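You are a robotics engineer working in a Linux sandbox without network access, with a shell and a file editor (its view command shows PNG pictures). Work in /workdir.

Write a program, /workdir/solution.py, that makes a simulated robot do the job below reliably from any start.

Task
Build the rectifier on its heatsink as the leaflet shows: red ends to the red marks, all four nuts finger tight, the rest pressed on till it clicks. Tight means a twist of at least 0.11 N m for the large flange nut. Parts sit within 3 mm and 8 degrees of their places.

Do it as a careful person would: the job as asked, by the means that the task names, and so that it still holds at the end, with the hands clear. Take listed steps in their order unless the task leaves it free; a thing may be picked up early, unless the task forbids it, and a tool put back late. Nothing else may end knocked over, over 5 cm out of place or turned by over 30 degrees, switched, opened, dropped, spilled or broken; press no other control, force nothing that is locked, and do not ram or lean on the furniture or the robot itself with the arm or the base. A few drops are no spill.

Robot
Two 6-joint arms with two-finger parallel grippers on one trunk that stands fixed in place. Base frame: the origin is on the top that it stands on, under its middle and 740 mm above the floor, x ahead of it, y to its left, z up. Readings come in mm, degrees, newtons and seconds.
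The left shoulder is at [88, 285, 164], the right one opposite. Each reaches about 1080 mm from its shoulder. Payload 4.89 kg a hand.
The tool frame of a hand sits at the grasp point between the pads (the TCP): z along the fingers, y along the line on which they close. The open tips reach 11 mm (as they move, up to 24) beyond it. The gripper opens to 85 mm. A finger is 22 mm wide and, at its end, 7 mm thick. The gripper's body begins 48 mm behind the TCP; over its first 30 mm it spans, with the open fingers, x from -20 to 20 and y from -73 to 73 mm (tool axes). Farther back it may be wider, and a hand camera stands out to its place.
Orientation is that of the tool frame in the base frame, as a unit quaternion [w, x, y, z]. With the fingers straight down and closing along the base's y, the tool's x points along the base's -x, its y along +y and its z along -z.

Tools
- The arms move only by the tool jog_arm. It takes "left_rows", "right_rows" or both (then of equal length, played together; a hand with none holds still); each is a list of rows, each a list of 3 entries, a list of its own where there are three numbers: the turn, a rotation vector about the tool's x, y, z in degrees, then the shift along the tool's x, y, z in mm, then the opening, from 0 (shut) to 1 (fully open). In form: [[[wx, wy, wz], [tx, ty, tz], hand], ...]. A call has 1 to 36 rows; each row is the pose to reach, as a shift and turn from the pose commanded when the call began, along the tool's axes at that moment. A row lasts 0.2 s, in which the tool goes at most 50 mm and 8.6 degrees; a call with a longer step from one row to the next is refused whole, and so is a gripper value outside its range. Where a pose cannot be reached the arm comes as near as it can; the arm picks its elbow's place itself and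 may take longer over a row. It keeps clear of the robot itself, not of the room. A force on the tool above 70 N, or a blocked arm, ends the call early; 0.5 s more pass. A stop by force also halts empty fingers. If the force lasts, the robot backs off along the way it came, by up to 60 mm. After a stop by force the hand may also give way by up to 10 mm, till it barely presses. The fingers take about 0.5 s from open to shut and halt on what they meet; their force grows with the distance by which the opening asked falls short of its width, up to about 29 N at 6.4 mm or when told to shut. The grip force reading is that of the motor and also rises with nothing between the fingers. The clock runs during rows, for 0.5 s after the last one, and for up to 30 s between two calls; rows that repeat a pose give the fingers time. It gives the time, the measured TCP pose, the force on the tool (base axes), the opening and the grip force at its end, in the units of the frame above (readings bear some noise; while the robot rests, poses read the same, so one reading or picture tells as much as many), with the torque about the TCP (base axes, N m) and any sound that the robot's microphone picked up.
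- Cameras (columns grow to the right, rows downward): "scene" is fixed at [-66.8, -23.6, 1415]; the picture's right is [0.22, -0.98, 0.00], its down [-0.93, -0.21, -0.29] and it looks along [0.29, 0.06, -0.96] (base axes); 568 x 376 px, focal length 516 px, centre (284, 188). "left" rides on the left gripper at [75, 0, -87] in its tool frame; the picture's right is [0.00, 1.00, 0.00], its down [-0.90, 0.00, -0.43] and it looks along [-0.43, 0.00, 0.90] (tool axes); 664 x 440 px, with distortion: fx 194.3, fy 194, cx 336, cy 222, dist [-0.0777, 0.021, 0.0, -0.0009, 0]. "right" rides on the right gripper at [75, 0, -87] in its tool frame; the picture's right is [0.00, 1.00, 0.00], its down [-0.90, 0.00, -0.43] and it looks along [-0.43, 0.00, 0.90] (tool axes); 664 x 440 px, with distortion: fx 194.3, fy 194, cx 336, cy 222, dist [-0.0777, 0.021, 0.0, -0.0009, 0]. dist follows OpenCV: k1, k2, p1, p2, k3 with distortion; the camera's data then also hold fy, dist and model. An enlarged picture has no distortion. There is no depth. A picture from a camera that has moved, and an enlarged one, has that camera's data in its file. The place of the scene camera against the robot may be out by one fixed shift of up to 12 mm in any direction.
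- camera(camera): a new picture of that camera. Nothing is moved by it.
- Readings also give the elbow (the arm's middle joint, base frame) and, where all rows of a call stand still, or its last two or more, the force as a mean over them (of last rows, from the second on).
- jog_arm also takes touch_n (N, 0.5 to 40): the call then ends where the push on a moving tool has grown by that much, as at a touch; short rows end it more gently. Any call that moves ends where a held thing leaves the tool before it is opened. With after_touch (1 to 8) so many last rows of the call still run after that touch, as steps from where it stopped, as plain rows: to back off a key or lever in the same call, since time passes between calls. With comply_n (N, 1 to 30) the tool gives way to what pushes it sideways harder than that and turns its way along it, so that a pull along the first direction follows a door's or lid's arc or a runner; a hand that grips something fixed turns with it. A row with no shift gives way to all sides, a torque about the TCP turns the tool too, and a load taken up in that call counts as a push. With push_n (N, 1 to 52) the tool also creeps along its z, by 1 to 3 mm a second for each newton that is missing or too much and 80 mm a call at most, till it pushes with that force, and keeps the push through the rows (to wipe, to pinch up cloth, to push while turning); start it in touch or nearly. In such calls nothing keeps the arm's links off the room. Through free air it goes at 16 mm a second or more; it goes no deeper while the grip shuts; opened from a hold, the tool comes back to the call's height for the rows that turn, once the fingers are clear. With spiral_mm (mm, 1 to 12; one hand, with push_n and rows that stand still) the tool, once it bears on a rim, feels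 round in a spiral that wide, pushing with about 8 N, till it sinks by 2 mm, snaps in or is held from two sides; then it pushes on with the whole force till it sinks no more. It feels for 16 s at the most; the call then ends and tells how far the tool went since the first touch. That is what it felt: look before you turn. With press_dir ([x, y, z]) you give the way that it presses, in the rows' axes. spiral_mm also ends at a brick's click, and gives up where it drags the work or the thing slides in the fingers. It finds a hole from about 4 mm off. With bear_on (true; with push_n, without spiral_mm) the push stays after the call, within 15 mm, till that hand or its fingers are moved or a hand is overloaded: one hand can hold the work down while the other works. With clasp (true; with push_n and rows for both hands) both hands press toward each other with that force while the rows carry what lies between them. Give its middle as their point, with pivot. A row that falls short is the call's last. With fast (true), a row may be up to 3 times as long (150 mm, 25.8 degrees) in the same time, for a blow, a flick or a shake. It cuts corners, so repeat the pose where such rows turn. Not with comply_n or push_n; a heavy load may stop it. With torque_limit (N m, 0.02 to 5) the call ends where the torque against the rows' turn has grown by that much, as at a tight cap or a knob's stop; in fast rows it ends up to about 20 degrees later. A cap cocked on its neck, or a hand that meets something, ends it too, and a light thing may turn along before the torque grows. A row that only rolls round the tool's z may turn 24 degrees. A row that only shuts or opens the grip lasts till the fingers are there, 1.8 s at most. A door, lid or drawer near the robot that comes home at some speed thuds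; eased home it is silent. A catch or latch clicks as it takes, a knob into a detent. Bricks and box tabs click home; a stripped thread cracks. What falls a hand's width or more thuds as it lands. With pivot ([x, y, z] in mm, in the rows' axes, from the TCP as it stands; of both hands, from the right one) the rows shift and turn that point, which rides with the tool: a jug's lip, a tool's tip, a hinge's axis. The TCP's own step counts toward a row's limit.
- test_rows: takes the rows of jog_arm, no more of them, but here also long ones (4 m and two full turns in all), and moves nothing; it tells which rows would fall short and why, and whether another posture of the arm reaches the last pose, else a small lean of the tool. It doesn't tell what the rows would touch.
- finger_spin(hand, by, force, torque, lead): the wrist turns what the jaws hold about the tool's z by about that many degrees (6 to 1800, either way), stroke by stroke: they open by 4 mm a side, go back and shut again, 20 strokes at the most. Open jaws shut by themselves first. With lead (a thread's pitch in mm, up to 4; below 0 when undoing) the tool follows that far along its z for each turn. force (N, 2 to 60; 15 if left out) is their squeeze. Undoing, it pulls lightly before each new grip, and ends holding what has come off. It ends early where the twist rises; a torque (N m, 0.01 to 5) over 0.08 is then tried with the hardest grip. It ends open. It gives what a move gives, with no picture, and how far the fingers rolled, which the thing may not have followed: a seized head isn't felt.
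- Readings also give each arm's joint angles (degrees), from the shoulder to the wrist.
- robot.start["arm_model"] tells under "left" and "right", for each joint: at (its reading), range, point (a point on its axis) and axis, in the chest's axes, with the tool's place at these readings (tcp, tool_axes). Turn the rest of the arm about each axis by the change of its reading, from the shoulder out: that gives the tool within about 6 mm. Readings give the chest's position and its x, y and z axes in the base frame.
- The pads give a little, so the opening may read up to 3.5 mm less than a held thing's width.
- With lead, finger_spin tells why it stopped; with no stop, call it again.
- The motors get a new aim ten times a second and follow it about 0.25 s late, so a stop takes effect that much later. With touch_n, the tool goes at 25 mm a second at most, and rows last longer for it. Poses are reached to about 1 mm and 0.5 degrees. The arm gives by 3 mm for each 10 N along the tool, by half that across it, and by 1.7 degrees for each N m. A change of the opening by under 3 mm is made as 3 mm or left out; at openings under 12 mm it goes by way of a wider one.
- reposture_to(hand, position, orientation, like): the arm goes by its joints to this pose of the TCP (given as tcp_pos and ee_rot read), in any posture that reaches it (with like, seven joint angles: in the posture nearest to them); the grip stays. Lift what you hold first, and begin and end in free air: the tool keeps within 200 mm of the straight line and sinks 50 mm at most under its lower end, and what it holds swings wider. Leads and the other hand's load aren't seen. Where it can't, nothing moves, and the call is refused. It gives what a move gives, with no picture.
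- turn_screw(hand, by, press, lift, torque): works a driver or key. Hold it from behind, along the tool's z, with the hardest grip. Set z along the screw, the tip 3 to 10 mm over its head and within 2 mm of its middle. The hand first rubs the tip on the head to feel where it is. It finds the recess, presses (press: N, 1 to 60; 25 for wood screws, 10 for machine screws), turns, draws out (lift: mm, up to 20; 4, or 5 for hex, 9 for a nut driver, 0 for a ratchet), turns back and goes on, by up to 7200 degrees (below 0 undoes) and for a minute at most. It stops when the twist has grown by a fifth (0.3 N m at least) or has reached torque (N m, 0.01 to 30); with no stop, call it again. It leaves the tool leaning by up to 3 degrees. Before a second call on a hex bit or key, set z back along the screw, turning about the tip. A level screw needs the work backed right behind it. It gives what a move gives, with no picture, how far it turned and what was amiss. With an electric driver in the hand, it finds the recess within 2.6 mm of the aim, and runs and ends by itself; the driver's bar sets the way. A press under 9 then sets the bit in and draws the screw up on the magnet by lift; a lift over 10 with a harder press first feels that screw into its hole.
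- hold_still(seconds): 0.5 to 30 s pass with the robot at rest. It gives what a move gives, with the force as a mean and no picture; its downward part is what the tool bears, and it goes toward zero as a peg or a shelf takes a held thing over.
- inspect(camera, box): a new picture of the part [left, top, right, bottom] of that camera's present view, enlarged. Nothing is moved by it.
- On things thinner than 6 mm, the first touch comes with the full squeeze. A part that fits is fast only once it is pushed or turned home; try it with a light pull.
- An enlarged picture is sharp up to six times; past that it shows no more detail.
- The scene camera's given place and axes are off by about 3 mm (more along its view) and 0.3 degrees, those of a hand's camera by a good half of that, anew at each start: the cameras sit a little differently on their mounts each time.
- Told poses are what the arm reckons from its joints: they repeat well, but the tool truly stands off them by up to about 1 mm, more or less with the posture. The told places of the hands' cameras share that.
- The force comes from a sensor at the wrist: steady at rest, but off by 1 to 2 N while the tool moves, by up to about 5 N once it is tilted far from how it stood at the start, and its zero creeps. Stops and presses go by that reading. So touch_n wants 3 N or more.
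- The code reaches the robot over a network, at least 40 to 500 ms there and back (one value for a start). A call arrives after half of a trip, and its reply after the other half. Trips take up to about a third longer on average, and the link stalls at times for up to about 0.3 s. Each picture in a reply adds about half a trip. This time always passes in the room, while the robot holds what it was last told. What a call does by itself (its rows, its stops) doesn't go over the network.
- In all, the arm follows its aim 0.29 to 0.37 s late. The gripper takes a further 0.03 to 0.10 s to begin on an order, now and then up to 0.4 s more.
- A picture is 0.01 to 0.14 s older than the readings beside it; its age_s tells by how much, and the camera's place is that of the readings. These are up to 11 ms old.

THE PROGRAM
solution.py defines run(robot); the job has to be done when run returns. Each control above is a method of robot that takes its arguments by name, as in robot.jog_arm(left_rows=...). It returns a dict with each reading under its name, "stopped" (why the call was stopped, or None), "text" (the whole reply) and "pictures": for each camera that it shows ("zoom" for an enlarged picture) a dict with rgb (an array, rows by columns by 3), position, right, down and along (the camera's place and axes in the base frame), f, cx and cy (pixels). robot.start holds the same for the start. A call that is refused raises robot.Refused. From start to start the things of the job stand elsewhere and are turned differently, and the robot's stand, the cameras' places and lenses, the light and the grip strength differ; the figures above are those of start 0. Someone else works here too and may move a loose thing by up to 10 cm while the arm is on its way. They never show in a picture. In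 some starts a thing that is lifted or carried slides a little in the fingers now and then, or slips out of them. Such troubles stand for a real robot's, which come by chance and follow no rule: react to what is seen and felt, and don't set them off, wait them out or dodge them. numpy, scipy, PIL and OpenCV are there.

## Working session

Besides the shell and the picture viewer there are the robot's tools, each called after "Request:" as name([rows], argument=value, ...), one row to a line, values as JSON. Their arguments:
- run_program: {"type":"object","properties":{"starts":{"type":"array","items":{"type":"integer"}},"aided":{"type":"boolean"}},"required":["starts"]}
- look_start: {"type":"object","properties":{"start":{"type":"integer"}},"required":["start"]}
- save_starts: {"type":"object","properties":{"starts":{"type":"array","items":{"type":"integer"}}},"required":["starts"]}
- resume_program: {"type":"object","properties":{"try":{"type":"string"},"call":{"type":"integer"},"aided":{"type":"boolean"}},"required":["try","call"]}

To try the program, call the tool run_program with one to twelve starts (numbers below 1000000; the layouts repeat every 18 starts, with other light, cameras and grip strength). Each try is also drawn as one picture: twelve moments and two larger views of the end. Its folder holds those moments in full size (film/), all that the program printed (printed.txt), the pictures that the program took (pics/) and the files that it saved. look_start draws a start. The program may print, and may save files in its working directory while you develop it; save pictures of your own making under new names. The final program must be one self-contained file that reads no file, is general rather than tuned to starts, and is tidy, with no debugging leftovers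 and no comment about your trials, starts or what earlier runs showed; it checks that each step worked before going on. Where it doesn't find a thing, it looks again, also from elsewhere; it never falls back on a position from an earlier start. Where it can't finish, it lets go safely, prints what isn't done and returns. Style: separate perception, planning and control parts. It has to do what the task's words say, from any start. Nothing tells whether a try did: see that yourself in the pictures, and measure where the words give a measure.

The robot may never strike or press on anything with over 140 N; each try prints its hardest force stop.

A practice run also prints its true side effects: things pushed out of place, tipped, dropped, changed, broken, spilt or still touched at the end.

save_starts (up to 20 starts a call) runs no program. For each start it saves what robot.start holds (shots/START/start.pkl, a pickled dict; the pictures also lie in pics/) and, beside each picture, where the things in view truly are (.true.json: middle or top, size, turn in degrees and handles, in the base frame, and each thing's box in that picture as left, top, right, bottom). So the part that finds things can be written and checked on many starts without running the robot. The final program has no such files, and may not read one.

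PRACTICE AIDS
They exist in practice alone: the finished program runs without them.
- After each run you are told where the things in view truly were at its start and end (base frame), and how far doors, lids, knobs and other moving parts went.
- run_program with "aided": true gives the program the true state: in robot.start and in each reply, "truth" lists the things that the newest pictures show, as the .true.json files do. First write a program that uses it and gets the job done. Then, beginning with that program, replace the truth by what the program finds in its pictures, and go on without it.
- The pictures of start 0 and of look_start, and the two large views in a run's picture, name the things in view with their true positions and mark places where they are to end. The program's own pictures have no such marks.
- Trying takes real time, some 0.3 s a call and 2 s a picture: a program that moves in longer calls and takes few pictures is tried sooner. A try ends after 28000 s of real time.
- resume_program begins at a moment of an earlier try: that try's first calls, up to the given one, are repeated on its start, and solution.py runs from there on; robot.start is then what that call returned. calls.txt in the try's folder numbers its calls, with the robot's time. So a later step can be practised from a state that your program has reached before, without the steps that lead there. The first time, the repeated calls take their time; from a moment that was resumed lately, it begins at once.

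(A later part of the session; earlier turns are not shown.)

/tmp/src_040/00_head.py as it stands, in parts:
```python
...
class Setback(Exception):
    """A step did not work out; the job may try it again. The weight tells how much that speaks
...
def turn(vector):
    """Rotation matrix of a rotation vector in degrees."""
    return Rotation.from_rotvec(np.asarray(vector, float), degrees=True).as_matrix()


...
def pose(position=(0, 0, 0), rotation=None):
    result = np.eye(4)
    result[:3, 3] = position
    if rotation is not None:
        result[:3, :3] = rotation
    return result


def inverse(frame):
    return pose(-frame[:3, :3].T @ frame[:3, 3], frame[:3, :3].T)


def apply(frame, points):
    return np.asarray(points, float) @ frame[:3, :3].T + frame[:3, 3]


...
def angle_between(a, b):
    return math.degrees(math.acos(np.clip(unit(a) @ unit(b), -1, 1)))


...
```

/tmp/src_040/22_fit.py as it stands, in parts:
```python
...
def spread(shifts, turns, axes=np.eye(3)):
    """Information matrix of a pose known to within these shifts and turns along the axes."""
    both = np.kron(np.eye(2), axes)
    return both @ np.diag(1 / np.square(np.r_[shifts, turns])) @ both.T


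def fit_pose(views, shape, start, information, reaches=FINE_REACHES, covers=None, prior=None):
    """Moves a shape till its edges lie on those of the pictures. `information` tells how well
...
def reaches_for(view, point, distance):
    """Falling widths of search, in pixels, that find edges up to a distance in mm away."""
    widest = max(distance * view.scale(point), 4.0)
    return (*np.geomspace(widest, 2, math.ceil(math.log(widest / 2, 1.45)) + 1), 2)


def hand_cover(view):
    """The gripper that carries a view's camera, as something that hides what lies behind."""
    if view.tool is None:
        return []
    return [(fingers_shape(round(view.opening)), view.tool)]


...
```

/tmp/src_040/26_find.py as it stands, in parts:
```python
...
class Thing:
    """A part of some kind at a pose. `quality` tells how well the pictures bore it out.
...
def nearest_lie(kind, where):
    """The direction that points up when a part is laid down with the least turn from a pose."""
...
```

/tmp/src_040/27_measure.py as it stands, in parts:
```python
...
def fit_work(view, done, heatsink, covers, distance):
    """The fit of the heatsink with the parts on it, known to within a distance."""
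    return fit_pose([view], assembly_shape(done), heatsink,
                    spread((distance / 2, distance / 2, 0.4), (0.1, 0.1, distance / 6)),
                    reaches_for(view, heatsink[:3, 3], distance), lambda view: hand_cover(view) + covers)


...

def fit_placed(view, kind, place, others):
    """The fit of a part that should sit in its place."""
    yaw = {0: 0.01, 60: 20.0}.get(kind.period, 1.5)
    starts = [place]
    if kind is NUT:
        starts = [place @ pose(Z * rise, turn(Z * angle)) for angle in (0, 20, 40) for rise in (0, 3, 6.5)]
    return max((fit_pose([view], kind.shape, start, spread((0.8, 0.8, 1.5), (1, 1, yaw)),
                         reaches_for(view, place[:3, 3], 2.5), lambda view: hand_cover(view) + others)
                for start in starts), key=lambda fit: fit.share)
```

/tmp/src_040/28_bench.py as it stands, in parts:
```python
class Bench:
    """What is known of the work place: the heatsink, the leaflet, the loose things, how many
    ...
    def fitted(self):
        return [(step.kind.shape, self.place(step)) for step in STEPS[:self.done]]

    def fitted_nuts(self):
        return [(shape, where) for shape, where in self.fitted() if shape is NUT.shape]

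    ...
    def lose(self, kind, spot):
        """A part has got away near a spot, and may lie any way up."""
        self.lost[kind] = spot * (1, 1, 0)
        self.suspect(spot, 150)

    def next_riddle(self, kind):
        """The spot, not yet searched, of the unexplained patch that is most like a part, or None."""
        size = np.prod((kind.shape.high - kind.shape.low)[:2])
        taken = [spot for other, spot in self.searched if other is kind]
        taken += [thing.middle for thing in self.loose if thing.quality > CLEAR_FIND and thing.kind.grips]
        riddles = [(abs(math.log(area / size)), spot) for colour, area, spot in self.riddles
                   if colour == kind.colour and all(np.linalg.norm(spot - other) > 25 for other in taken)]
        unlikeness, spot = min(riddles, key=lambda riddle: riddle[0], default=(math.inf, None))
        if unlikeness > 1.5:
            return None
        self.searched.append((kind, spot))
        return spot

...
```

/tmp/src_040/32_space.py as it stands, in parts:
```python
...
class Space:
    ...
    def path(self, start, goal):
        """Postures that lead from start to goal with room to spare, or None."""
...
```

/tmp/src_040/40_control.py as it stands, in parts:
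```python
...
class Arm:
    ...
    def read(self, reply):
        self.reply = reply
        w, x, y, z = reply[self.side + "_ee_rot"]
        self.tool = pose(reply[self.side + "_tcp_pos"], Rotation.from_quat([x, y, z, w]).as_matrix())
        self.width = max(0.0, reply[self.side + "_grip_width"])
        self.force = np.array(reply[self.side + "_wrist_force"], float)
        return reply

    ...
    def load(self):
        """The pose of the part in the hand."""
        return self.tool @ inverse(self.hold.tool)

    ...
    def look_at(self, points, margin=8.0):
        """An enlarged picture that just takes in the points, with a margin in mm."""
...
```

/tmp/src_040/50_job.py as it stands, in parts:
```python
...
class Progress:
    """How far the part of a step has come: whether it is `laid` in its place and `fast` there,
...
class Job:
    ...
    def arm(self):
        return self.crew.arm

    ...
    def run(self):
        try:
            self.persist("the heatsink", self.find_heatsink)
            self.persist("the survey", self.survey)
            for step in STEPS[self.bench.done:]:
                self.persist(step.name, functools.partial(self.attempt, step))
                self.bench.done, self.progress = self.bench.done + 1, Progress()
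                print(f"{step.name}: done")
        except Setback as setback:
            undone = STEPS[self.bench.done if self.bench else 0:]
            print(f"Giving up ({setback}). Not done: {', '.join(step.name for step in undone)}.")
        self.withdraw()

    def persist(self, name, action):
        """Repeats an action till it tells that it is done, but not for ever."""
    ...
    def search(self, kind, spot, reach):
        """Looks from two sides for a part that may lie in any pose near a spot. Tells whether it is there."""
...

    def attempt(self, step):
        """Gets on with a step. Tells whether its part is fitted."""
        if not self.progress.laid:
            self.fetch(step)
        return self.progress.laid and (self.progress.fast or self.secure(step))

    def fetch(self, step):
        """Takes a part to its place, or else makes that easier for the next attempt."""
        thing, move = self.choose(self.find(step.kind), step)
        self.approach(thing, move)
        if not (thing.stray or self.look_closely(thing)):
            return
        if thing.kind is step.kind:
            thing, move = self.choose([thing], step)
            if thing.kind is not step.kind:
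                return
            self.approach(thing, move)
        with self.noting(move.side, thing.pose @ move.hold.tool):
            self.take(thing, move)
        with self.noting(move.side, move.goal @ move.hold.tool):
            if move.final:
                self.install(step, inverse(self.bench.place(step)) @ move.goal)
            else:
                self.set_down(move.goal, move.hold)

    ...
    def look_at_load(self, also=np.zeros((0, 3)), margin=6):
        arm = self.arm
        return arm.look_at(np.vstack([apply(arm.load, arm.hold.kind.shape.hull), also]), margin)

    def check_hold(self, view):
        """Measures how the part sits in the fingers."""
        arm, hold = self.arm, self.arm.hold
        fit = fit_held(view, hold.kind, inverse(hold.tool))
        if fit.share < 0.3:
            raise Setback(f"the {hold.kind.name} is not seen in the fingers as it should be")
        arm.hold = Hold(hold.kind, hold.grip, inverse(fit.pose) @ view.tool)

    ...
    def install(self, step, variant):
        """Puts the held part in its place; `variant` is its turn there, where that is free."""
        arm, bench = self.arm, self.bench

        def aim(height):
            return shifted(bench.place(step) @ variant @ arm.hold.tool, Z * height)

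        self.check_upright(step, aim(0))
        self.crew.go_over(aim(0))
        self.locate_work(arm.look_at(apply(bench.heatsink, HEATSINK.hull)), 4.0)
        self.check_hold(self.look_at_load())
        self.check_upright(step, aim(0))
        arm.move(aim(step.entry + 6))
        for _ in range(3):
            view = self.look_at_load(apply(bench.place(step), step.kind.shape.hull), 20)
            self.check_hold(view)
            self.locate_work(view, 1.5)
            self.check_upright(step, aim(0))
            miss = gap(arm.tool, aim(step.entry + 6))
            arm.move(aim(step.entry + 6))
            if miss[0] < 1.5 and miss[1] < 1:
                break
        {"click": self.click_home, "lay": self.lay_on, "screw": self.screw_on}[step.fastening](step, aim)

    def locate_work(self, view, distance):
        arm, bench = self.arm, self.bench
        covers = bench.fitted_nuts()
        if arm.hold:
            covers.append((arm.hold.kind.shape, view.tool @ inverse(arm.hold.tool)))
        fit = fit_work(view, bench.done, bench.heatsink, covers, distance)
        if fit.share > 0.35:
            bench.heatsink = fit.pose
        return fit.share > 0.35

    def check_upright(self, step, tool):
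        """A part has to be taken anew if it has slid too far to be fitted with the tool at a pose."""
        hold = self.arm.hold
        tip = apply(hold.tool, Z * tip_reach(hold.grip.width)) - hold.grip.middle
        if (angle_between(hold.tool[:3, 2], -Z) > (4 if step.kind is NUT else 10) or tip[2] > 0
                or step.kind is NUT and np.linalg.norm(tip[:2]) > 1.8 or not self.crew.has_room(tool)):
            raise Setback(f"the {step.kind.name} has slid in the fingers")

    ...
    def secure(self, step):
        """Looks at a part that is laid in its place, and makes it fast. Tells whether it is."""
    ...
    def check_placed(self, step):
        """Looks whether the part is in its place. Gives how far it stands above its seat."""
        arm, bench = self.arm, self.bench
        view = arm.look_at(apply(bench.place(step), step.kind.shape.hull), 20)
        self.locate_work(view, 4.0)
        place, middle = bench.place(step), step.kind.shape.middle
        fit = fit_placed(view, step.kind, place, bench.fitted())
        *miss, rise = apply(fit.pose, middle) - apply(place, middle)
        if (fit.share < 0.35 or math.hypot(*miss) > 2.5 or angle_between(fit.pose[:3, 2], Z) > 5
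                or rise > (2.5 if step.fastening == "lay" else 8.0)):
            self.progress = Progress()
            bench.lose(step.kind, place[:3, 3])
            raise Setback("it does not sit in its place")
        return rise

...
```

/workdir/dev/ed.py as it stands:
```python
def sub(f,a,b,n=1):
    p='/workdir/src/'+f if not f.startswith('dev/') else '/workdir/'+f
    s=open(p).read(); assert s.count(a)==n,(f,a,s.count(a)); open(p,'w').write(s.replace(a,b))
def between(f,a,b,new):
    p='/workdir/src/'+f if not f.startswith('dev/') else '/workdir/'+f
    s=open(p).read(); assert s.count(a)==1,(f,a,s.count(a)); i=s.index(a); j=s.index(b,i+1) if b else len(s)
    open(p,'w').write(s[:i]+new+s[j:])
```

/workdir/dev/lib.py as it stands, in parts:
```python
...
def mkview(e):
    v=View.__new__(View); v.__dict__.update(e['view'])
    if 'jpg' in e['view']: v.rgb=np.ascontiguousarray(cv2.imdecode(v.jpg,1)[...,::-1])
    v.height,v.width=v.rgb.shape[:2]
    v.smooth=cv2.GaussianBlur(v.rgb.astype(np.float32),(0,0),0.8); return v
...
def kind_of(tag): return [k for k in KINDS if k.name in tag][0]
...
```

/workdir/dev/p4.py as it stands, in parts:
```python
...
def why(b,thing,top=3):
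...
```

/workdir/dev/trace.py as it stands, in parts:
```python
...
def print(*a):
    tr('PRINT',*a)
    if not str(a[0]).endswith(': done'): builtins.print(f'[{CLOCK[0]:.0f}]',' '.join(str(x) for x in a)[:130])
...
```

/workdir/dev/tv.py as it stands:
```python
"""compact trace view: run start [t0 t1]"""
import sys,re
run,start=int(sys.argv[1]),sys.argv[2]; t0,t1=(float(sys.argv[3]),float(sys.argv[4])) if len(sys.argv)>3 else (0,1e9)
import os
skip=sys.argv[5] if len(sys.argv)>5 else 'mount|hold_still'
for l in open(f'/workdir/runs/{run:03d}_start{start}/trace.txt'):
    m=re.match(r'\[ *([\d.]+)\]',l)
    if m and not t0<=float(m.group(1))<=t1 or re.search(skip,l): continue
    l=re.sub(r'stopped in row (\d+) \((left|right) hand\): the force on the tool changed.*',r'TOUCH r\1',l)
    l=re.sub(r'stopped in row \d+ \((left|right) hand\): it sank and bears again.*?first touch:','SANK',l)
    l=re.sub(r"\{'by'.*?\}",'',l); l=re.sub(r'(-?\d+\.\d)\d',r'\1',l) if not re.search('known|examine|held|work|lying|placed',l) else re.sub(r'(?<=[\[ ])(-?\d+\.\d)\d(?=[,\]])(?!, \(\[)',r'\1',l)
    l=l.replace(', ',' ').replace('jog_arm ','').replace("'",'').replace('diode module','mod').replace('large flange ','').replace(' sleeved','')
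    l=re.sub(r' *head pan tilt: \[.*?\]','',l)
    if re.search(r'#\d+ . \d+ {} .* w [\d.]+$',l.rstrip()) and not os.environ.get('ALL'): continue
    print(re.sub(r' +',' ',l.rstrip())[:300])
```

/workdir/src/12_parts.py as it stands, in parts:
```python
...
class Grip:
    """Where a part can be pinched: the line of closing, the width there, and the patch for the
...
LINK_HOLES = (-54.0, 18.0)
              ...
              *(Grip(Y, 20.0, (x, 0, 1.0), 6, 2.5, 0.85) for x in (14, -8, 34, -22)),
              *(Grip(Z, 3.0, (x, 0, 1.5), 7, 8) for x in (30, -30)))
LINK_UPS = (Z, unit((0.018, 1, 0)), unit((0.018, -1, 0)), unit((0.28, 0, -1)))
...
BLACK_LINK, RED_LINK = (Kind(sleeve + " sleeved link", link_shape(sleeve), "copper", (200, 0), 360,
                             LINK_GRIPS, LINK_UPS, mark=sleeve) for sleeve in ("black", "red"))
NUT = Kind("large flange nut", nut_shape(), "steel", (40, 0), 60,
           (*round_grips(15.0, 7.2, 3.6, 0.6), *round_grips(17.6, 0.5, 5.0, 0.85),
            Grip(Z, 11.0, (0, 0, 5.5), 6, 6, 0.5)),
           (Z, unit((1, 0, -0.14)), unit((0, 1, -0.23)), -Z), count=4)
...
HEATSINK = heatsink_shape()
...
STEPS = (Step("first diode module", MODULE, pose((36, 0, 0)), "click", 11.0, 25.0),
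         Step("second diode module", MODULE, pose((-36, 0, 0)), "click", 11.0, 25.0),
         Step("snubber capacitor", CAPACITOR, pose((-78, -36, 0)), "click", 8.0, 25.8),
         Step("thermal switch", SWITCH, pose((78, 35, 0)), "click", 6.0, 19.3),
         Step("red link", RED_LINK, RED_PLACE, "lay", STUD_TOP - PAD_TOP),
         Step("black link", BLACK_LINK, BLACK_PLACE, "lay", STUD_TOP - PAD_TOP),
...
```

View /workdir/v/a.png

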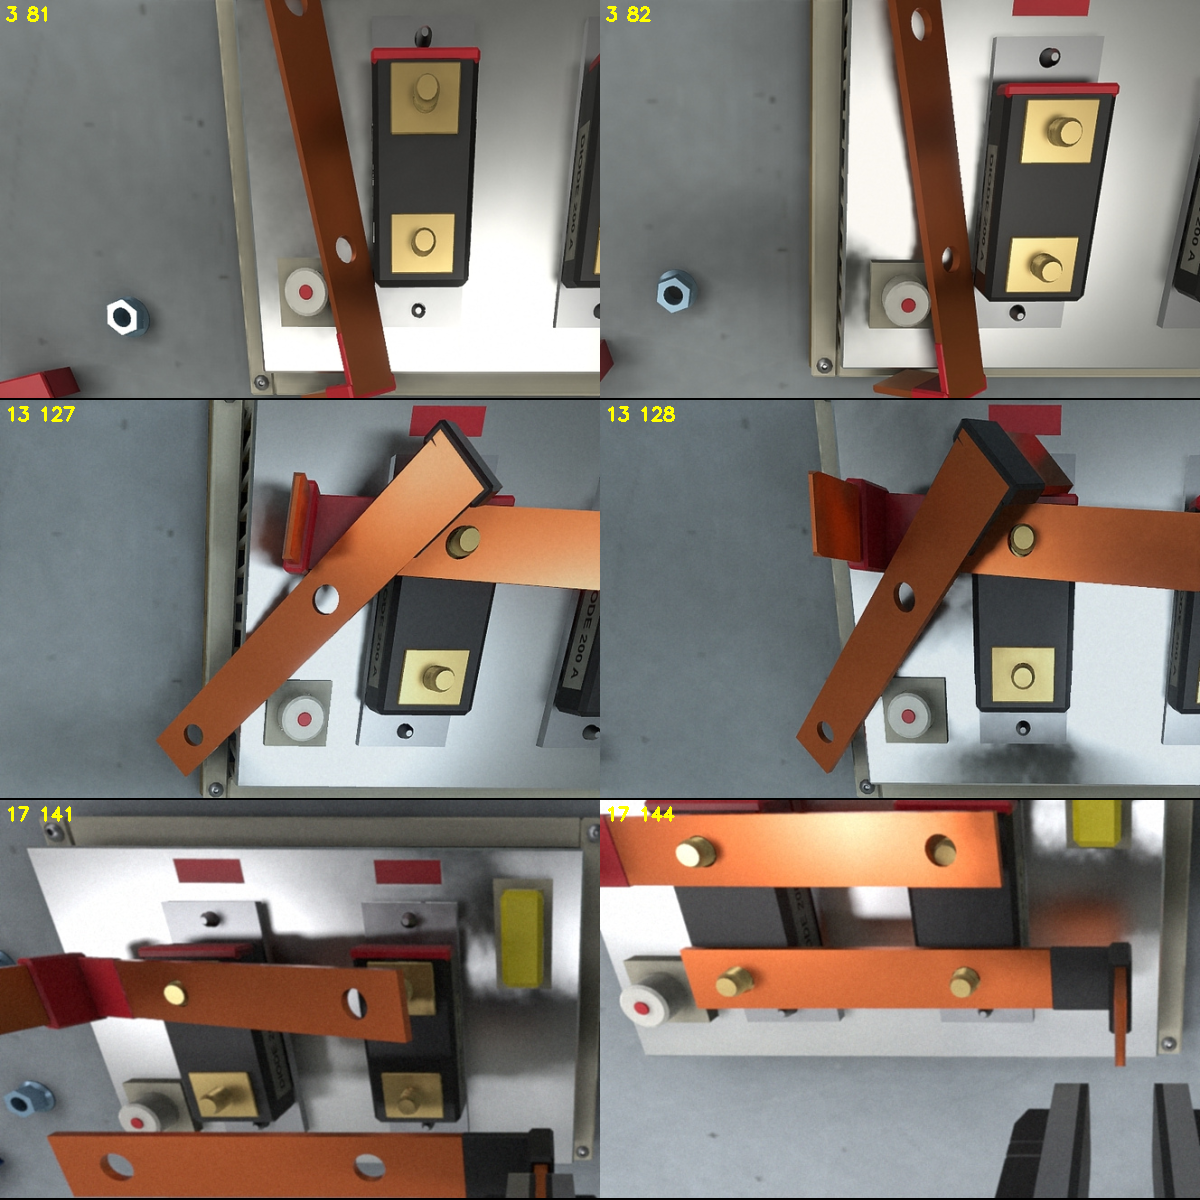

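```bash
cd /workdir && cat > /tmp/w.py <<'E'
exec(open('/workdir/dev/p4.py').read())
for s,k in ((3,RED_LINK),(13,BLACK_LINK)):
    st=pickle.load(open(f'/workdir/runs/041_start{s}/states.pkl','rb')); st=st[max(st)]
    b=Bench(st['H']); b.leaflet=st['leaflet']; b.done=st['done']; b.looks[:]=st['looks']; b.loose=[Thing(kind_of(k),*r) for k,*r in st['loose']]
    t=[t for t in b.loose if t.kind is k][0]
    print((inverse(b.heatsink)@t.pose).round(2)[:3], nearest_lie(k,t.pose))
    why(b,t,6)
E
python3 /tmp/w.py; grep -n "def nearest_lie" -A14 src/2*.py | cut -d- -f2- | cut -c1-160; cat dev/sv.py | head -8 | cut -c1-300; grep -n "def mkview\|def view_of\|def logview" dev/*.py
```

```text
[[-0.2   0.76  0.62 66.82]
 [ 0.98  0.13  0.16  3.02]
 [ 0.05  0.64 -0.77 12.09]] [ 0.27  0.   -0.96]
   heatsink [314. -77.] thing [ 321. -157.   42.] -80 360 ok 0
      -3.1 left 1 1 165 [105. 180. 137. 290.  53.] -1.1 0 41
      -3.1 right 1 1 165 [162. 188.  58. 276.  53.] -1.1 0 41
      -3.1 left 1 -1 -165 [105. 180. 137. 290.  53.] -1.1 0 41
      -3.1 right 1 -1 -165 [162. 188.  58. 276.  53.] -1.1 0 41
      -3.5 left 1 1 -180 [ 93. 177. 127. 273.  53.] -1.5 0 40
      -3.5 right 1 1 -180 [206. 177.  42. 285.  53.] -1.5 0 40
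[[-0.59 -0.77 -0.26 85.89]
 [-0.69  0.64 -0.35  8.45]
 [ 0.43 -0.03 -0.9  16.23]] [ 0.27  0.   -0.96]
   heatsink [265. -24.] thing [ 266. -104.   42.] 50 436 ok 0
      -0.8 left 1 1 105 [ 84.  11.  57. 240.  53.] 1.2 1 49
      -0.8 left 1 -1 -105 [ 84.  33.  57. 240.  53.] 1.2 1 49
      -2.2 right 1 1 105 [229.   4.  22. 130.  53.] 1.2 1 49
      -2.4 left 1 1 -180 [113. 129. 106. 218.  53.] -0.4 5 26
      -2.4 right 1 1 -180 [257. 129. 119. 353.  53.] -0.4 5 26
      -2.4 left 1 -1 -180 [113. 129. 106. 218.  53.] -0.4 5 26
src/26_find.py:58:def nearest_lie(kind, where):
59-    """The direction that points up when a part is laid down with the least turn from a pose."""
60-    up = where[2, :3]
61-    if up[2] > 0.7:
62-        return Z
63-    lies = [turn(Z * yaw) @ lie for lie in kind.ups for yaw in range(0, 360, kind.period or 10)]
64-    return max(lies, key=lambda lie: lie @ up)
65-
66-
67-def laid_down(kind, where, view):
68-    """The nearest pose in which a part rests on the bench, on the same line of sight."""
69-    shape = kind.shape
70-    rotation = tip_over(where[:3, :3] @ nearest_lie(kind, where)) @ where[:3, :3]
71-    height = ((shape.middle - shape.hull) @ rotation[2]).max()
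72-    middle = view.on_level(view.project(apply(where, shape.middle)), height)
"""show logged views with overlays: run start n1 n2 ..."""
exec(open('/workdir/dev/lib.py').read())
L=log_of(int(sys.argv[1]),int(sys.argv[2])); ims=[]; N=[int(a) for a in sys.argv[3:]]; K={k.name:k for k in KINDS}
for n in N:
    e=L[n]; v=mkview(e); items=[]
    for name,d in e['calls']:
        if name in('examine','lying','held','placed'): items.append((K[d['kind']].shape,d['pose'] if d['pose'] is not None else d['start']))
        if name=='work': items.append((assembly_shape(d['done']),d['pose']))
dev/lib.py:89:def mkview(e):
```

```bash
cd /workdir && grep -h "] move .* link .*grip [78]" runs/041_start*/trace.txt | cut -c1-170 | head; cat > /tmp/w.py <<'E'
exec(open('/workdir/dev/lib.py').read())
rows=[]
for d in sorted(glob.glob('/workdir/runs/0[34][17]_start*')):
    if d.endswith('.link') or not os.path.exists(d+'/log.pkl'): continue
    L=pickle.load(open(d+'/log.pkl','rb')); out=[]
    for n,e in enumerate(L[:-1]):
        if e['tag'].strip()!='work': continue
        c=e['calls'][0][1]
        if c['done'] not in (5,6) or L[n+1]['tag'].strip()!='held': continue
        v=mkview(e); H=c['pose']; h=L[n+1]['calls'][0][1]; b=Bench(H); b.done=c['done']
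        for step in STEPS[4:c['done']]:
            place=b.place(step); fit=fit_placed(v,step.kind,place,b.fitted()[:4]+[(kind_of(h['kind']).shape,h['pose'])])
            *miss,rise=apply(fit.pose,step.kind.shape.middle)-apply(place,step.kind.shape.middle)
            out.append(f"{c['done']}{step.name[0]} {fit.share:.2f}/{fit.count} m{math.hypot(*miss):.1f} r{rise:.1f} t{angle_between(fit.pose[:3,2],Z):.1f}")
    print(d[14:],' | '.join(out))
E
sed -i '1a import os' /tmp/w.py; python3 /tmp/w.py
```

```text
[ 492.2] move red link red sleeved link [334.98, 55.35, 59.5] right park 0 grip 8 open 19 cost 21.3 lean 9 [314.75, -230.03, 7.63]
[ 516.3] move red link red sleeved link [334.98, 55.35, 59.5] right park 0 grip 8 open 19 cost 20.9 lean 9 [314.75, -230.03, 7.63]
031_start126 5r 0.88/364 m0.3 r-0.2 t0.2 | 6r 0.80/433 m0.6 r0.0 t0.1 | 6b 0.87/371 m0.2 r0.7 t0.3
031_start127 5r 0.95/160 m0.5 r0.1 t0.5 | 6r 0.94/243 m0.3 r1.0 t0.4 | 6b 0.75/435 m0.3 r0.2 t0.3
031_start128 5r 0.92/158 m0.3 r0.3 t0.1 | 6r 0.73/449 m0.5 r0.5 t0.1 | 6b 0.77/64 m0.4 r0.1 t0.2
031_start129 5r 0.87/359 m0.4 r-0.1 t0.2 | 5r 0.88/362 m0.4 r-0.1 t0.2 | 6r 0.78/455 m0.1 r0.5 t0.4 | 6b 0.77/74 m0.1 r-0.1 t0.5
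031_start130 5r 0.86/364 m0.3 r0.1 t0.3 | 6r 0.77/433 m0.3 r-0.1 t0.4 | 6b 0.84/367 m0.2 r0.4 t0.1
031_start131 5r 0.85/243 m0.5 r0.3 t0.4 | 6r 0.84/322 m0.2 r1.0 t0.3 | 6b 0.75/178 m0.5 r0.7 t0.3
031_start132 5r 0.92/179 m0.5 r0.3 t0.0 | 6r 0.96/247 m0.4 r-0.4 t0.4 | 6b 0.80/420 m0.4 r0.3 t0.3
031_start133 5r 0.97/144 m0.2 r-0.1 t0.0 | 6r 0.82/326 m0.1 r1.1 t0.3 | 6b 0.75/180 m0.1 r0.6 t0.4
031_start136 5r 0.88/363 m0.4 r-0.1 t0.4 | 6r 0.78/458 m0.1 r0.7 t0.2 | 6b 0.94/78 m0.2 r0.4 t0.2
031_start140 5r 0.87/356 m0.6 r-0.1 t0.2 | 6r 0.73/451 m0.4 r0.4 t0.1 | 6b 0.80/70 m0.1 r-0.1 t0.3
031_start142 5r 0.96/149 m0.3 r0.0 t0.3 | 6r 0.76/416 m0.4 r0.2 t0.3 | 6b 0.79/375 m0.6 r0.5 t0.2
031_start160 5r 0.93/158 m0.3 r0.1 t0.3 | 6r 0.78/418 m0.3 r0.0 t0.5 | 6b 0.82/377 m0.6 r0.4 t0.2
037_start180 5r 0.85/357 m0.5 r-0.0 t0.2 | 6r 0.80/435 m0.1 r-0.1 t0.4 | 6b 0.86/370 m0.2 r0.5 t0.1
037_start184 5r 0.86/362 m0.7 r0.1 t0.0 | 6r 0.76/420 m0.4 r-0.3 t0.3 | 6b 0.84/379 m0.1 r0.1 t0.4
037_start185 5r 0.93/246 m0.6 r1.0 t0.2 | 6r 0.84/320 m0.4 r0.8 t0.5 | 6b 0.76/178 m0.3 r0.6 t0.1
037_start187 5r 0.92/151 m0.3 r-0.1 t0.1 | 6r 0.79/311 m0.3 r0.7 t0.1 | 6b 0.77/181 m0.4 r0.6 t0.3
037_start189 5r 0.96/150 m0.3 r0.1 t0.1 | 6r 0.87/450 m0.3 r0.6 t0.1 | 6b 0.86/335 m0.5 r0.2 t0.1
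037_start192 5r 0.92/159 m0.4 r-0.0 t0.3 | 6r 0.85/335 m0.2 r1.0 t0.2 | 6b 0.76/149 m0.3 r0.4 t0.3
037_start195 5r 0.90/167 m0.1 r-0.0 t0.3 | 6r 0.82/317 m0.2 r-0.0 t0.2 | 6b 0.76/163 m0.6 r0.4 t0.4
037_start196 5r 0.96/27 m0.1 r-0.0 t0.2 | 6r 0.77/428 m0.4 r-0.3 t0.5 | 6b 0.86/382 m0.2 r0.5 t0.2
041_start1 5r 0.95/155 m0.5 r0.0 t0.4
041_start10 5r 0.84/359 m0.5 r0.4 t0.4
041_start11 5r 0.92/165 m0.6 r1.2 t1.5 | 5r 0.86/370 m0.6 r-0.1 t0.2
041_start13 
041_start14 5r 0.86/370 m0.3 r0.2 t0.3
041_start17 5r 0.38/361 m0.2 r0.2 t0.2
041_start2 5r 0.94/149 m0.5 r0.1 t0.2
041_start3 
041_start6 5r 0.88/370 m0.4 r0.1 t0.2
041_start8 5r 0.87/357 m0.3 r-0.1 t0.2
```

```bash
cd /workdir && python3 - <<'E'
import glob,re,collections
R=collections.defaultdict(list)
for f in sorted(glob.glob('runs/0[234]*_start*/trace.txt')):
    if '.link' in f or int(f[5:8])<25: continue
    step=None; L=open(f).read().split('\n')
    for i,l in enumerate(L):
        m=re.search(r'== attempt (.*) after',l)
        if m: step=m.group(1)
        m=re.search(r' placed (\d+) ([\d.]+) (.*)',l)
        if m: R[step].append((float(m.group(2)),f[5:-10],m.group(1),m.group(3),L[i+1][9:50]))
for k,v in R.items():
    v.sort(); print(k,len(v),[x[0] for x in v[:14]])
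    for x in v[:3]:
        if x[0]<0.62: print('    ',*x)
E
```

```text
red link 53 [0.71, 0.71, 0.74, 0.75, 0.75, 0.76, 0.77, 0.77, 0.77, 0.78, 0.79, 0.79, 0.8, 0.81]
black link 50 [0.71, 0.73, 0.74, 0.74, 0.74, 0.74, 0.74, 0.75, 0.75, 0.75, 0.75, 0.76, 0.76, 0.76]
terminal boot 2 [0.33, 0.45]
     0.33 036_start3 140 ([-1.66, -0.75, -1.49], [0.02, 0.26, -0.72]) PRINT terminal boot: it does not sit in i
     0.45 036_start10 146 ([-1.36, -0.76, -0.47], [0.49, 0.01, -2.01])   #420 jog_arm l 10 {'push_n': 40.0} [296
current sensor 1 [0.7]
thermal switch 1 [0.88]
```

```bash
cd /workdir && for s in 3 10; do echo == $s; python3 dev/tv.py 36 $s | awk '/attempt terminal boot/{p=1} /attempt current/{p=0} p' | cut -c1-200 | head -42; done; tail -22 runs/036_start3/solution.py | cut -c1-220
```

```text
== 3
[ 611.2] == attempt terminal boot after call 383
[ 611.2] move terminal boot terminal boot [105.6 -332.0 13.7] right park 0 grip 0 open 44 cost 29.3 lean 50 [315.3 -237.0 -0.5]
[ 623.2] examine 131 terminal boot [105.6 -332.0 13.7] (0.93 ([0.3 2.3 0.2] [-0.1 0.0 -0.3]) up [-0.0 -0.0 1.0])
[ 623.2] move terminal boot terminal boot [106.0 -329.6 14.0] right park 0 grip 0 open 44 cost 25.8 lean 50 [315.3 -237.0 -0.5]
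[ 631.1] lying 132 0.81 ([-0.0 0.2 0.6] [-0.0 0.0 0.0])
[ 634.1] #390 r 5 {touch_n: 7.0} [112.8 -307.9 24.9] F [-1.6 0.7 -1.3] w 44.1
[ 637.2] held 133 0.87 ([0.4 -0.0 -0.6] [-0.1 -0.0 0.1])
[ 646.0] #396 r 9 {touch_n: 4.0} [331.3 -253.2 24.7] F [2.4 0.3 3.0] w 28.1 TOUCH r9
[ 648.4] == attempt terminal boot after call 398
[ 648.4] move terminal boot terminal boot [315.3 -237.0 13.2] right park 0 grip 0 open 44 cost 0.7 lean 0 final
[ 651.4] examine 134 terminal boot [315.3 -237.0 13.2] (0.89 ([-0.4 -0.5 0.8] [0.0 -0.1 -179.8]) up [-0.0 0.0 1.0])
[ 651.4] move terminal boot terminal boot [314.8 -237.6 14.0] right park 0 grip 0 open 44 cost 0.5 lean 0 final
[ 652.7] lying 135 0.91 ([0.3 0.6 0.4] [-0.0 -0.0 -0.0])
[ 655.7] #404 r 6 {touch_n: 7.0} [315.1 -237.0 32.9] F [-0.4 -0.6 0.0] w 44.1
[ 658.7] held 136 0.81 ([-0.0 0.0 -0.0] [0.0 -0.1 -0.1])
[ 664.0] work 137 0.76 1381 ([0.1 -0.2 -0.6] [-0.0 0.1 -0.0]) [314.0 -77.1 45.3]
[ 664.0] held 138 0.78 ([-0.0 0.0 0.1] [-0.0 0.0 -0.0])
[ 665.7] held 139 0.77 ([-0.3 0.0 0.3] [-0.0 0.0 0.0])
[ 665.7] work 139 0.81 1032 ([0.1 0.2 -0.1] [0.0 0.1 -0.0]) [314.1 -76.9 45.2]
[ 687.3] #415 r 3 {push_n: 28.0 spiral_mm: 3} [291.6 -162.6 121.5] F [3.4 -10.5 10.7] w 28.1 the right tool went since the first touch: [-4.0 0.1 -1.1]
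[ 690.9] work 140 0.58 1087 ([-0.3 0.7 0.0] [0.0 -0.1 0.0]) [313.8 -76.2 45.2]
[ 690.9] placed 140 0.33 ([-1.6 -0.7 -1.4] [0.0 0.2 -0.7])
[ 690.9] PRINT terminal boot: it does not sit in its place
[ 690.9] == attempt terminal boot after call 419
[ 695.1] plan view 141 right [163.0 -76.8 389.9] 0 [ -7. -477.] [475. 403.] 8
[ 695.1] known rest0.95@409,158 sens0.86@435,-128 leaflet [532.7 -76.3] unseen 0.2
[ 699.5] work 150 0.79 2316 ([-0.1 0.0 -0.0] [-0.0 -0.1 -0.0]) [313.7 -76.2 45.1]
[ 701.7] work 151 0.76 2310 ([0.1 0.1 0.4] [-0.0 -0.2 -0.2]) [313.9 -76.0 45.7]
[ 701.7] SEARCH [150 151] terminal boot [313.8 -76.2 57.2] ([291.5 -169.9 99.6] up [0.3 0.0 -0.9])
[ 701.7] move terminal boot terminal boot [291.5 -169.9 99.6] right park 0 grip 0 open 44 cost 5.9 lean 8 [308.3 75.9 24.3]
[ 714.3] move terminal boot terminal boot [291.5 -169.9 99.6] right park 0 grip 0 open 44 cost 5.4 lean 8 [308.3 75.9 24.3]
[ 715.4] lying 152 0.91 ([-0.3 1.0 -0.2] [-0.1 -0.2 -1.1])
[ 718.4] #438 r 6 {touch_n: 7.0} [292.0 -171.6 113.3] F [0.1 0.6 0.5] w 44.1
[ 721.3] #440 r 2 {} [291.8 -170.7 149.1] F [2.2 9.2 -11.9] w 28.1 heard: pop
[ 722.2] held 153 0.97 ([3.5 0.0 0.2] [-0.2 -1.6 0.1])
[ 725.4] #443 r 24 {} [328.1 -78.8 166.9] F [0.2 -0.3 0.8] w 0.0 stopped in row 10 (right hand): the held thing left the tool; the commanded pose is now th
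[ 725.4] PRINT terminal boot: the part has left the fingers
[ 725.4] == attempt terminal boot after call 443
[ 727.7] plan view 154 right [383.7 -76.6 390.0] 0 [ 96. -538.] [576. 463.] 8
[ 727.7] known rest0.95@408,157 sens0.88@434,-129 leaflet [532.7 -76.3] unseen 0.17
[ 733.5] work 163 0.52 2284 ([1.4 -0.4 0.6] [0.0 0.0 -0.1]) [315.2 -76.6 45.8]
[ 735.8] work 164 0.45 2421 ([0.8 0.1 0.6] [-0.0 -0.0 -0.2]) [314.6 -76.1 45.9]
== 10
[ 700.7] == attempt terminal boot after call 383
[ 700.7] move terminal boot terminal boot [147.8 -363.0 13.7] left park 0 grip 0 open 44 cost 19.8 lean 40 [333.9 -135.2 -0.9]
[ 710.2] examine 137 terminal boot [147.8 -363.0 13.7] (0.89 ([0.6 0.3 0.2] [-0.0 0.0 -0.0]) up [-0.0 -0.0 1.0])
[ 710.2] move terminal boot terminal boot [148.5 -362.6 13.9] left park 0 grip 0 open 44 cost 18.2 lean 40 [333.9 -135.2 -0.9]
[ 716.2] lying 138 0.83 ([-0.0 0.0 0.1] [-0.0 0.0 0.1])
[ 720.0] #389 l 5 {touch_n: 7.0} [165.2 -351.3 27.1] F [-1.4 -1.5 2.3] w 43.9
[ 722.7] held 139 0.83 ([0.1 -0.0 -0.1] [0.0 -0.2 -0.0])
[ 731.5] #395 l 9 {touch_n: 4.0} [348.2 -149.7 26.8] F [-0.2 1.2 0.0] w 27.9 TOUCH r9
[ 734.5] == attempt terminal boot after call 397
[ 734.5] move terminal boot terminal boot [333.9 -135.2 12.8] left park 0 grip 1 open 28 cost 2.2 lean 0 final
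[ 738.9] examine 140 terminal boot [333.9 -135.2 12.8] (0.93 ([0.7 0.0 1.0] [-0.1 -0.0 179.9]) up [-0.0 -0.0 1.0])
[ 738.9] move terminal boot terminal boot [334.7 -135.2 13.8] left park 0 grip 1 open 28 cost 1.6 lean 0 final
[ 740.7] lying 141 0.95 ([0.2 0.2 0.0] [-0.0 0.0 0.0])
[ 744.5] #403 l 6 {touch_n: 7.0} [335.2 -135.3 33.0] F [0.3 -0.6 0.3] w 27.9
[ 747.3] held 142 0.88 ([-0.1 -0.0 -0.3] [-0.2 -0.3 0.2])
[ 753.2] work 143 0.73 2089 ([-0.3 -0.6 -0.1] [-0.1 -0.2 0.2]) [314.9 24.9 45.7]
[ 753.2] held 144 0.83 ([0.0 0.0 -0.0] [0.0 -0.0 -0.0])
[ 756.0] held 145 0.87 ([-0.1 -0.0 0.1] [-0.0 -0.0 0.0])
[ 756.0] work 145 0.74 822 ([0.0 0.0 0.0] [-0.0 -0.0 -0.0]) [315.0 25.0 45.8]
[ 778.4] #414 l 3 {push_n: 28.0 spiral_mm: 3} [293.5 -59.2 122.5] F [-1.5 -9.5 7.2] w 11.9 the left tool went since the first touch: [-1.4 1.5 0.3]
[ 782.0] work 146 0.54 958 ([-0.4 0.3 -0.2] [0.0 0.0 -0.1]) [314.5 25.3 45.5]
[ 782.0] placed 146 0.45 ([-1.3 -0.7 -0.4] [0.4 0.0 -2.0])
[ 790.8] #420 l 10 {push_n: 40.0} [296.3 -60.4 137.8] F [-2.1 5.2 39.2] w 0.0 heard: snap
[ 793.3] PRINT terminal boot: done
                if not 84<d<112 or spot[0]<60 or b.odds[np.linalg.norm(b.cells-spot,axis=1).argmin()]<1 or abs(spot[1]-b.heatsink[1,3])>440: continue
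                if min(shape_gap(kind.shape,goal,*o,45) for o in b.obstacles(thing))<40: continue
                tried+=1
                if tried>6: break
                there,thing.pose=thing.pose,goal; P=job.planner(); easy=P.direct(thing,step) or P.relay(thing,step); thing.pose=there
                if easy: continue
                move=job.planner(Placer)._best_move(thing,[(0,goal)])
                if move: break
            if not move: tr('no tight spot for',kind.name,tried); continue
            job.approach(thing,move)
            if not job.look_closely(thing): continue
            job.take(thing,move); arm=job.arm; tool=goal@arm.hold.tool
            job.crew.go(job.crew.space().hover(tool,-tool[:3,2],60)); arm.move(tool@pose(-Z*15)); arm.feel(shifted(tool,-Z*3),step=3.0); job.let_go()
            b.loose.append(Thing(kind,goal,0.95)); placed+=1
            print('PLACED',kind.name,f2(spot[:2]),'gap',round(d),'cost',round(move.cost))
        except Setback as s: print('placing',kind.name,s)
    job.recover(); job.bench=None; job.lookouts=[]; job.crew.room=unknown_room()
    def tighten(travel):
        job.progress.fast=True; job.arm.open_to(23); job.crew.back_out(60)
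    job.tighten=tighten
    job.crew.raise_hands=lambda:None
    job.run()
```

```bash
cd /workdir && python3 - <<'E'
exec(open('/workdir/dev/ed.py').read())
sub('12_parts.py','''              *(Grip(Z, 3.0, (x, 0, 1.5), 7, 8) for x in (30, -30)))''','''              *(Grip(Z, 3.0, (x, 0, 1.5), 7, 8) for x in (30, -30, -58)),
              *(Grip(Y, 20.0, (x, 0, 1.0), 6, 2.5, 0.85) for x in (-40, -58)))''')
between('27_measure.py','def fit_placed(','',
'''def fit_placed(view, kind, place, others):
    """The fit of a part that should sit in its place. A nut may stand higher on its stud, and a
    link may ride on top of one."""
    yaw = {0: 0.01, 60: 20.0}.get(kind.period, 1.5)
    starts = [place]
    if kind is NUT:
        starts = [place @ pose(Z * rise, turn(Z * angle)) for angle in (0, 20, 40) for rise in (0, 3, 6.5)]
    elif kind in (RED_LINK, BLACK_LINK):
        starts += [place @ pose(X * x, turn((0, tilt, angle))) @ pose(-X * x)
                   for x, tilt in zip(LINK_HOLES, (-8, 8)) for angle in (-4, 0, 4)]
    return max((fit_pose([view], kind.shape, start, spread((0.8, 0.8, 1.5), (1, 1, yaw)),
                         reaches_for(view, place[:3, 3], 2.5), lambda view: hand_cover(view) + others)
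                for start in starts), key=lambda fit: fit.share)


def rise_over_seat(fit, step, place):
    """How far the part of a step stands above its seat, or None if it is not in its place."""
    least_share, most_rise = (0.45, 2.5) if step.fastening == "lay" else (0.35, 8.0)
    *miss, rise = apply(fit.pose, step.kind.shape.middle) - apply(place, step.kind.shape.middle)
    upright = angle_between(fit.pose[:3, 2], Z) < 5
    return rise if fit.share > least_share and math.hypot(*miss) < 2.5 and upright and rise < most_rise else None


''')
sub('28_bench.py','''    def next_riddle(self, kind):''','''    def undo(self, number):
        """The part of an earlier step has got out of its place, and those after it count as loose."""
        first, *later = STEPS[number:self.done]
        self.loose += [Thing(step.kind, self.place(step), 0.95, stray=True) for step in later]
        self.done = number
        self.lose(first.kind, self.place(first)[:3, 3])

    def next_riddle(self, kind):''')
sub('50_job.py','''                self.persist(step.name, functools.partial(self.attempt, step))
                self.bench.done, self.progress = self.bench.done + 1, Progress()
                print(f"{step.name}: done")
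''','''                self.persist(step.name, functools.partial(self.attempt, step))
''')
between('50_job.py','    def attempt(self, step):','    def fetch(','''    def attempt(self, wanted):
        """Gets on with a step, or with an earlier one that has come undone. Tells whether it is done."""
        bench, step = self.bench, STEPS[self.bench.done]
        if not self.progress.laid:
            self.fetch(step)
        if self.progress.laid and (self.progress.fast or self.secure(step)):
            bench.done, self.progress = bench.done + 1, Progress()
            print(f"{step.name}: done")
        return wanted in STEPS[:bench.done]

''')
sub('50_job.py','''        self.locate_work(arm.look_at(apply(bench.heatsink, HEATSINK.hull)), 4.0)
        self.check_hold(self.look_at_load())
        self.check_upright(step, aim(0))
''','''        view = arm.look_at(apply(bench.heatsink, HEATSINK.hull))
        self.locate_work(view, 4.0)
        self.check_hold(self.look_at_load())
        self.check_upright(step, aim(0))
        self.check_links(view)
''')
between('50_job.py','    def locate_work(','    def check_upright(','''    def load_cover(self, view):
        """The part in the hand as something that hides the work in a picture."""
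        hold = self.arm.hold
        return [(hold.kind.shape, view.tool @ inverse(hold.tool))] if hold else []

    def locate_work(self, view, distance):
        bench = self.bench
        fit = fit_work(view, bench.done, bench.heatsink, bench.fitted_nuts() + self.load_cover(view), distance)
        if fit.share > 0.35:
            bench.heatsink = fit.pose

    def check_links(self, view):
        """Till a nut is on, a link may be knocked off its studs; then it has to be laid anew."""
        bench = self.bench
        for number, step in enumerate(STEPS[:bench.done]):
            if step.fastening == "lay" and not bench.fitted_nuts():
                place = bench.place(step)
                fit = fit_placed(view, step.kind, place, bench.fitted()[:number] + self.load_cover(view))
                if fit.count > 100 and rise_over_seat(fit, step, place) is None:
                    bench.undo(number)
                    raise Setback(f"the {step.name} has got out of its place")

''')
between('50_job.py','        place, middle = bench.place(step), step.kind.shape.middle','            self.progress = Progress()','''        place = bench.place(step)
        rise = rise_over_seat(fit_placed(view, step.kind, place, bench.fitted()), step, place)
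        if rise is None:
''')
E
grep -n "locate_work" src/*.py; tail -5 src/27_measure.py | cat -A | tail -3; head -3 src/27_search.py
cat > /tmp/w.py <<'E'
exec(open('/workdir/dev/lib.py').read())
import os
n_ok=0; T=[]
for d in sorted(glob.glob('/workdir/runs/0[34][17]_start*')):
    if d.endswith('.link') or not os.path.exists(d+'/log.pkl'): continue
    L=pickle.load(open(d+'/log.pkl','rb')); out=[]
    for n,e in enumerate(L):
        tag=e['tag'].strip()
        if tag not in('work','work placed'): continue
        c=e['calls'][0][1]; H=c['pose']; b=Bench(H); b.done=c['done']
        if tag=='work':
            if c['done'] not in (5,6) or L[n+1]['tag'].strip()!='held': continue
            h=L[n+1]['calls'][0][1]; cov=[(kind_of(h['kind']).shape,h['pose'])]; nums=range(4,c['done'])
        elif c['done'] in (4,5): cov=[]; nums=[c['done']]
        else: continue
        v=mkview(e)
        for k in nums:
            step=STEPS[k]; place=b.place(step); t0=time.time(); fit=fit_placed(v,step.kind,place,b.fitted()[:k]+cov); T.append(time.time()-t0)
            r=rise_over_seat(fit,step,place)
            if r is None or fit.share<0.65 or r>1.5 or angle_between(fit.pose[:3,2],Z)>2: print(d[14:],n,tag,step.name,round(fit.share,2),fit.count,r,round(angle_between(fit.pose[:3,2],Z),1))
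            else: n_ok+=1
print(n_ok,np.mean(T))
E
python3 /tmp/w.py
```

```text
src/50_job.py:343:        self.locate_work(view, 4.0)
src/50_job.py:351:            self.locate_work(view, 1.5)
src/50_job.py:364:    def locate_work(self, view, distance):
src/50_job.py:446:        self.locate_work(view, 4.0)
    return rise if fit.share > least_share and math.hypot(*miss) < 2.5 and upright and rise < most_rise else None$
$
$
def edge_field(rgb):
    """For each pixel the direction of its edge, as a vector at twice the angle, up to 1 long."""
    dx, dy = (cv2.Sobel(rgb, -1, k, 1 - k) / 4 for k in (1, 0))
041_start17 141 work red link 0.42 393 None 9.3
126 0.2220607892734798
```

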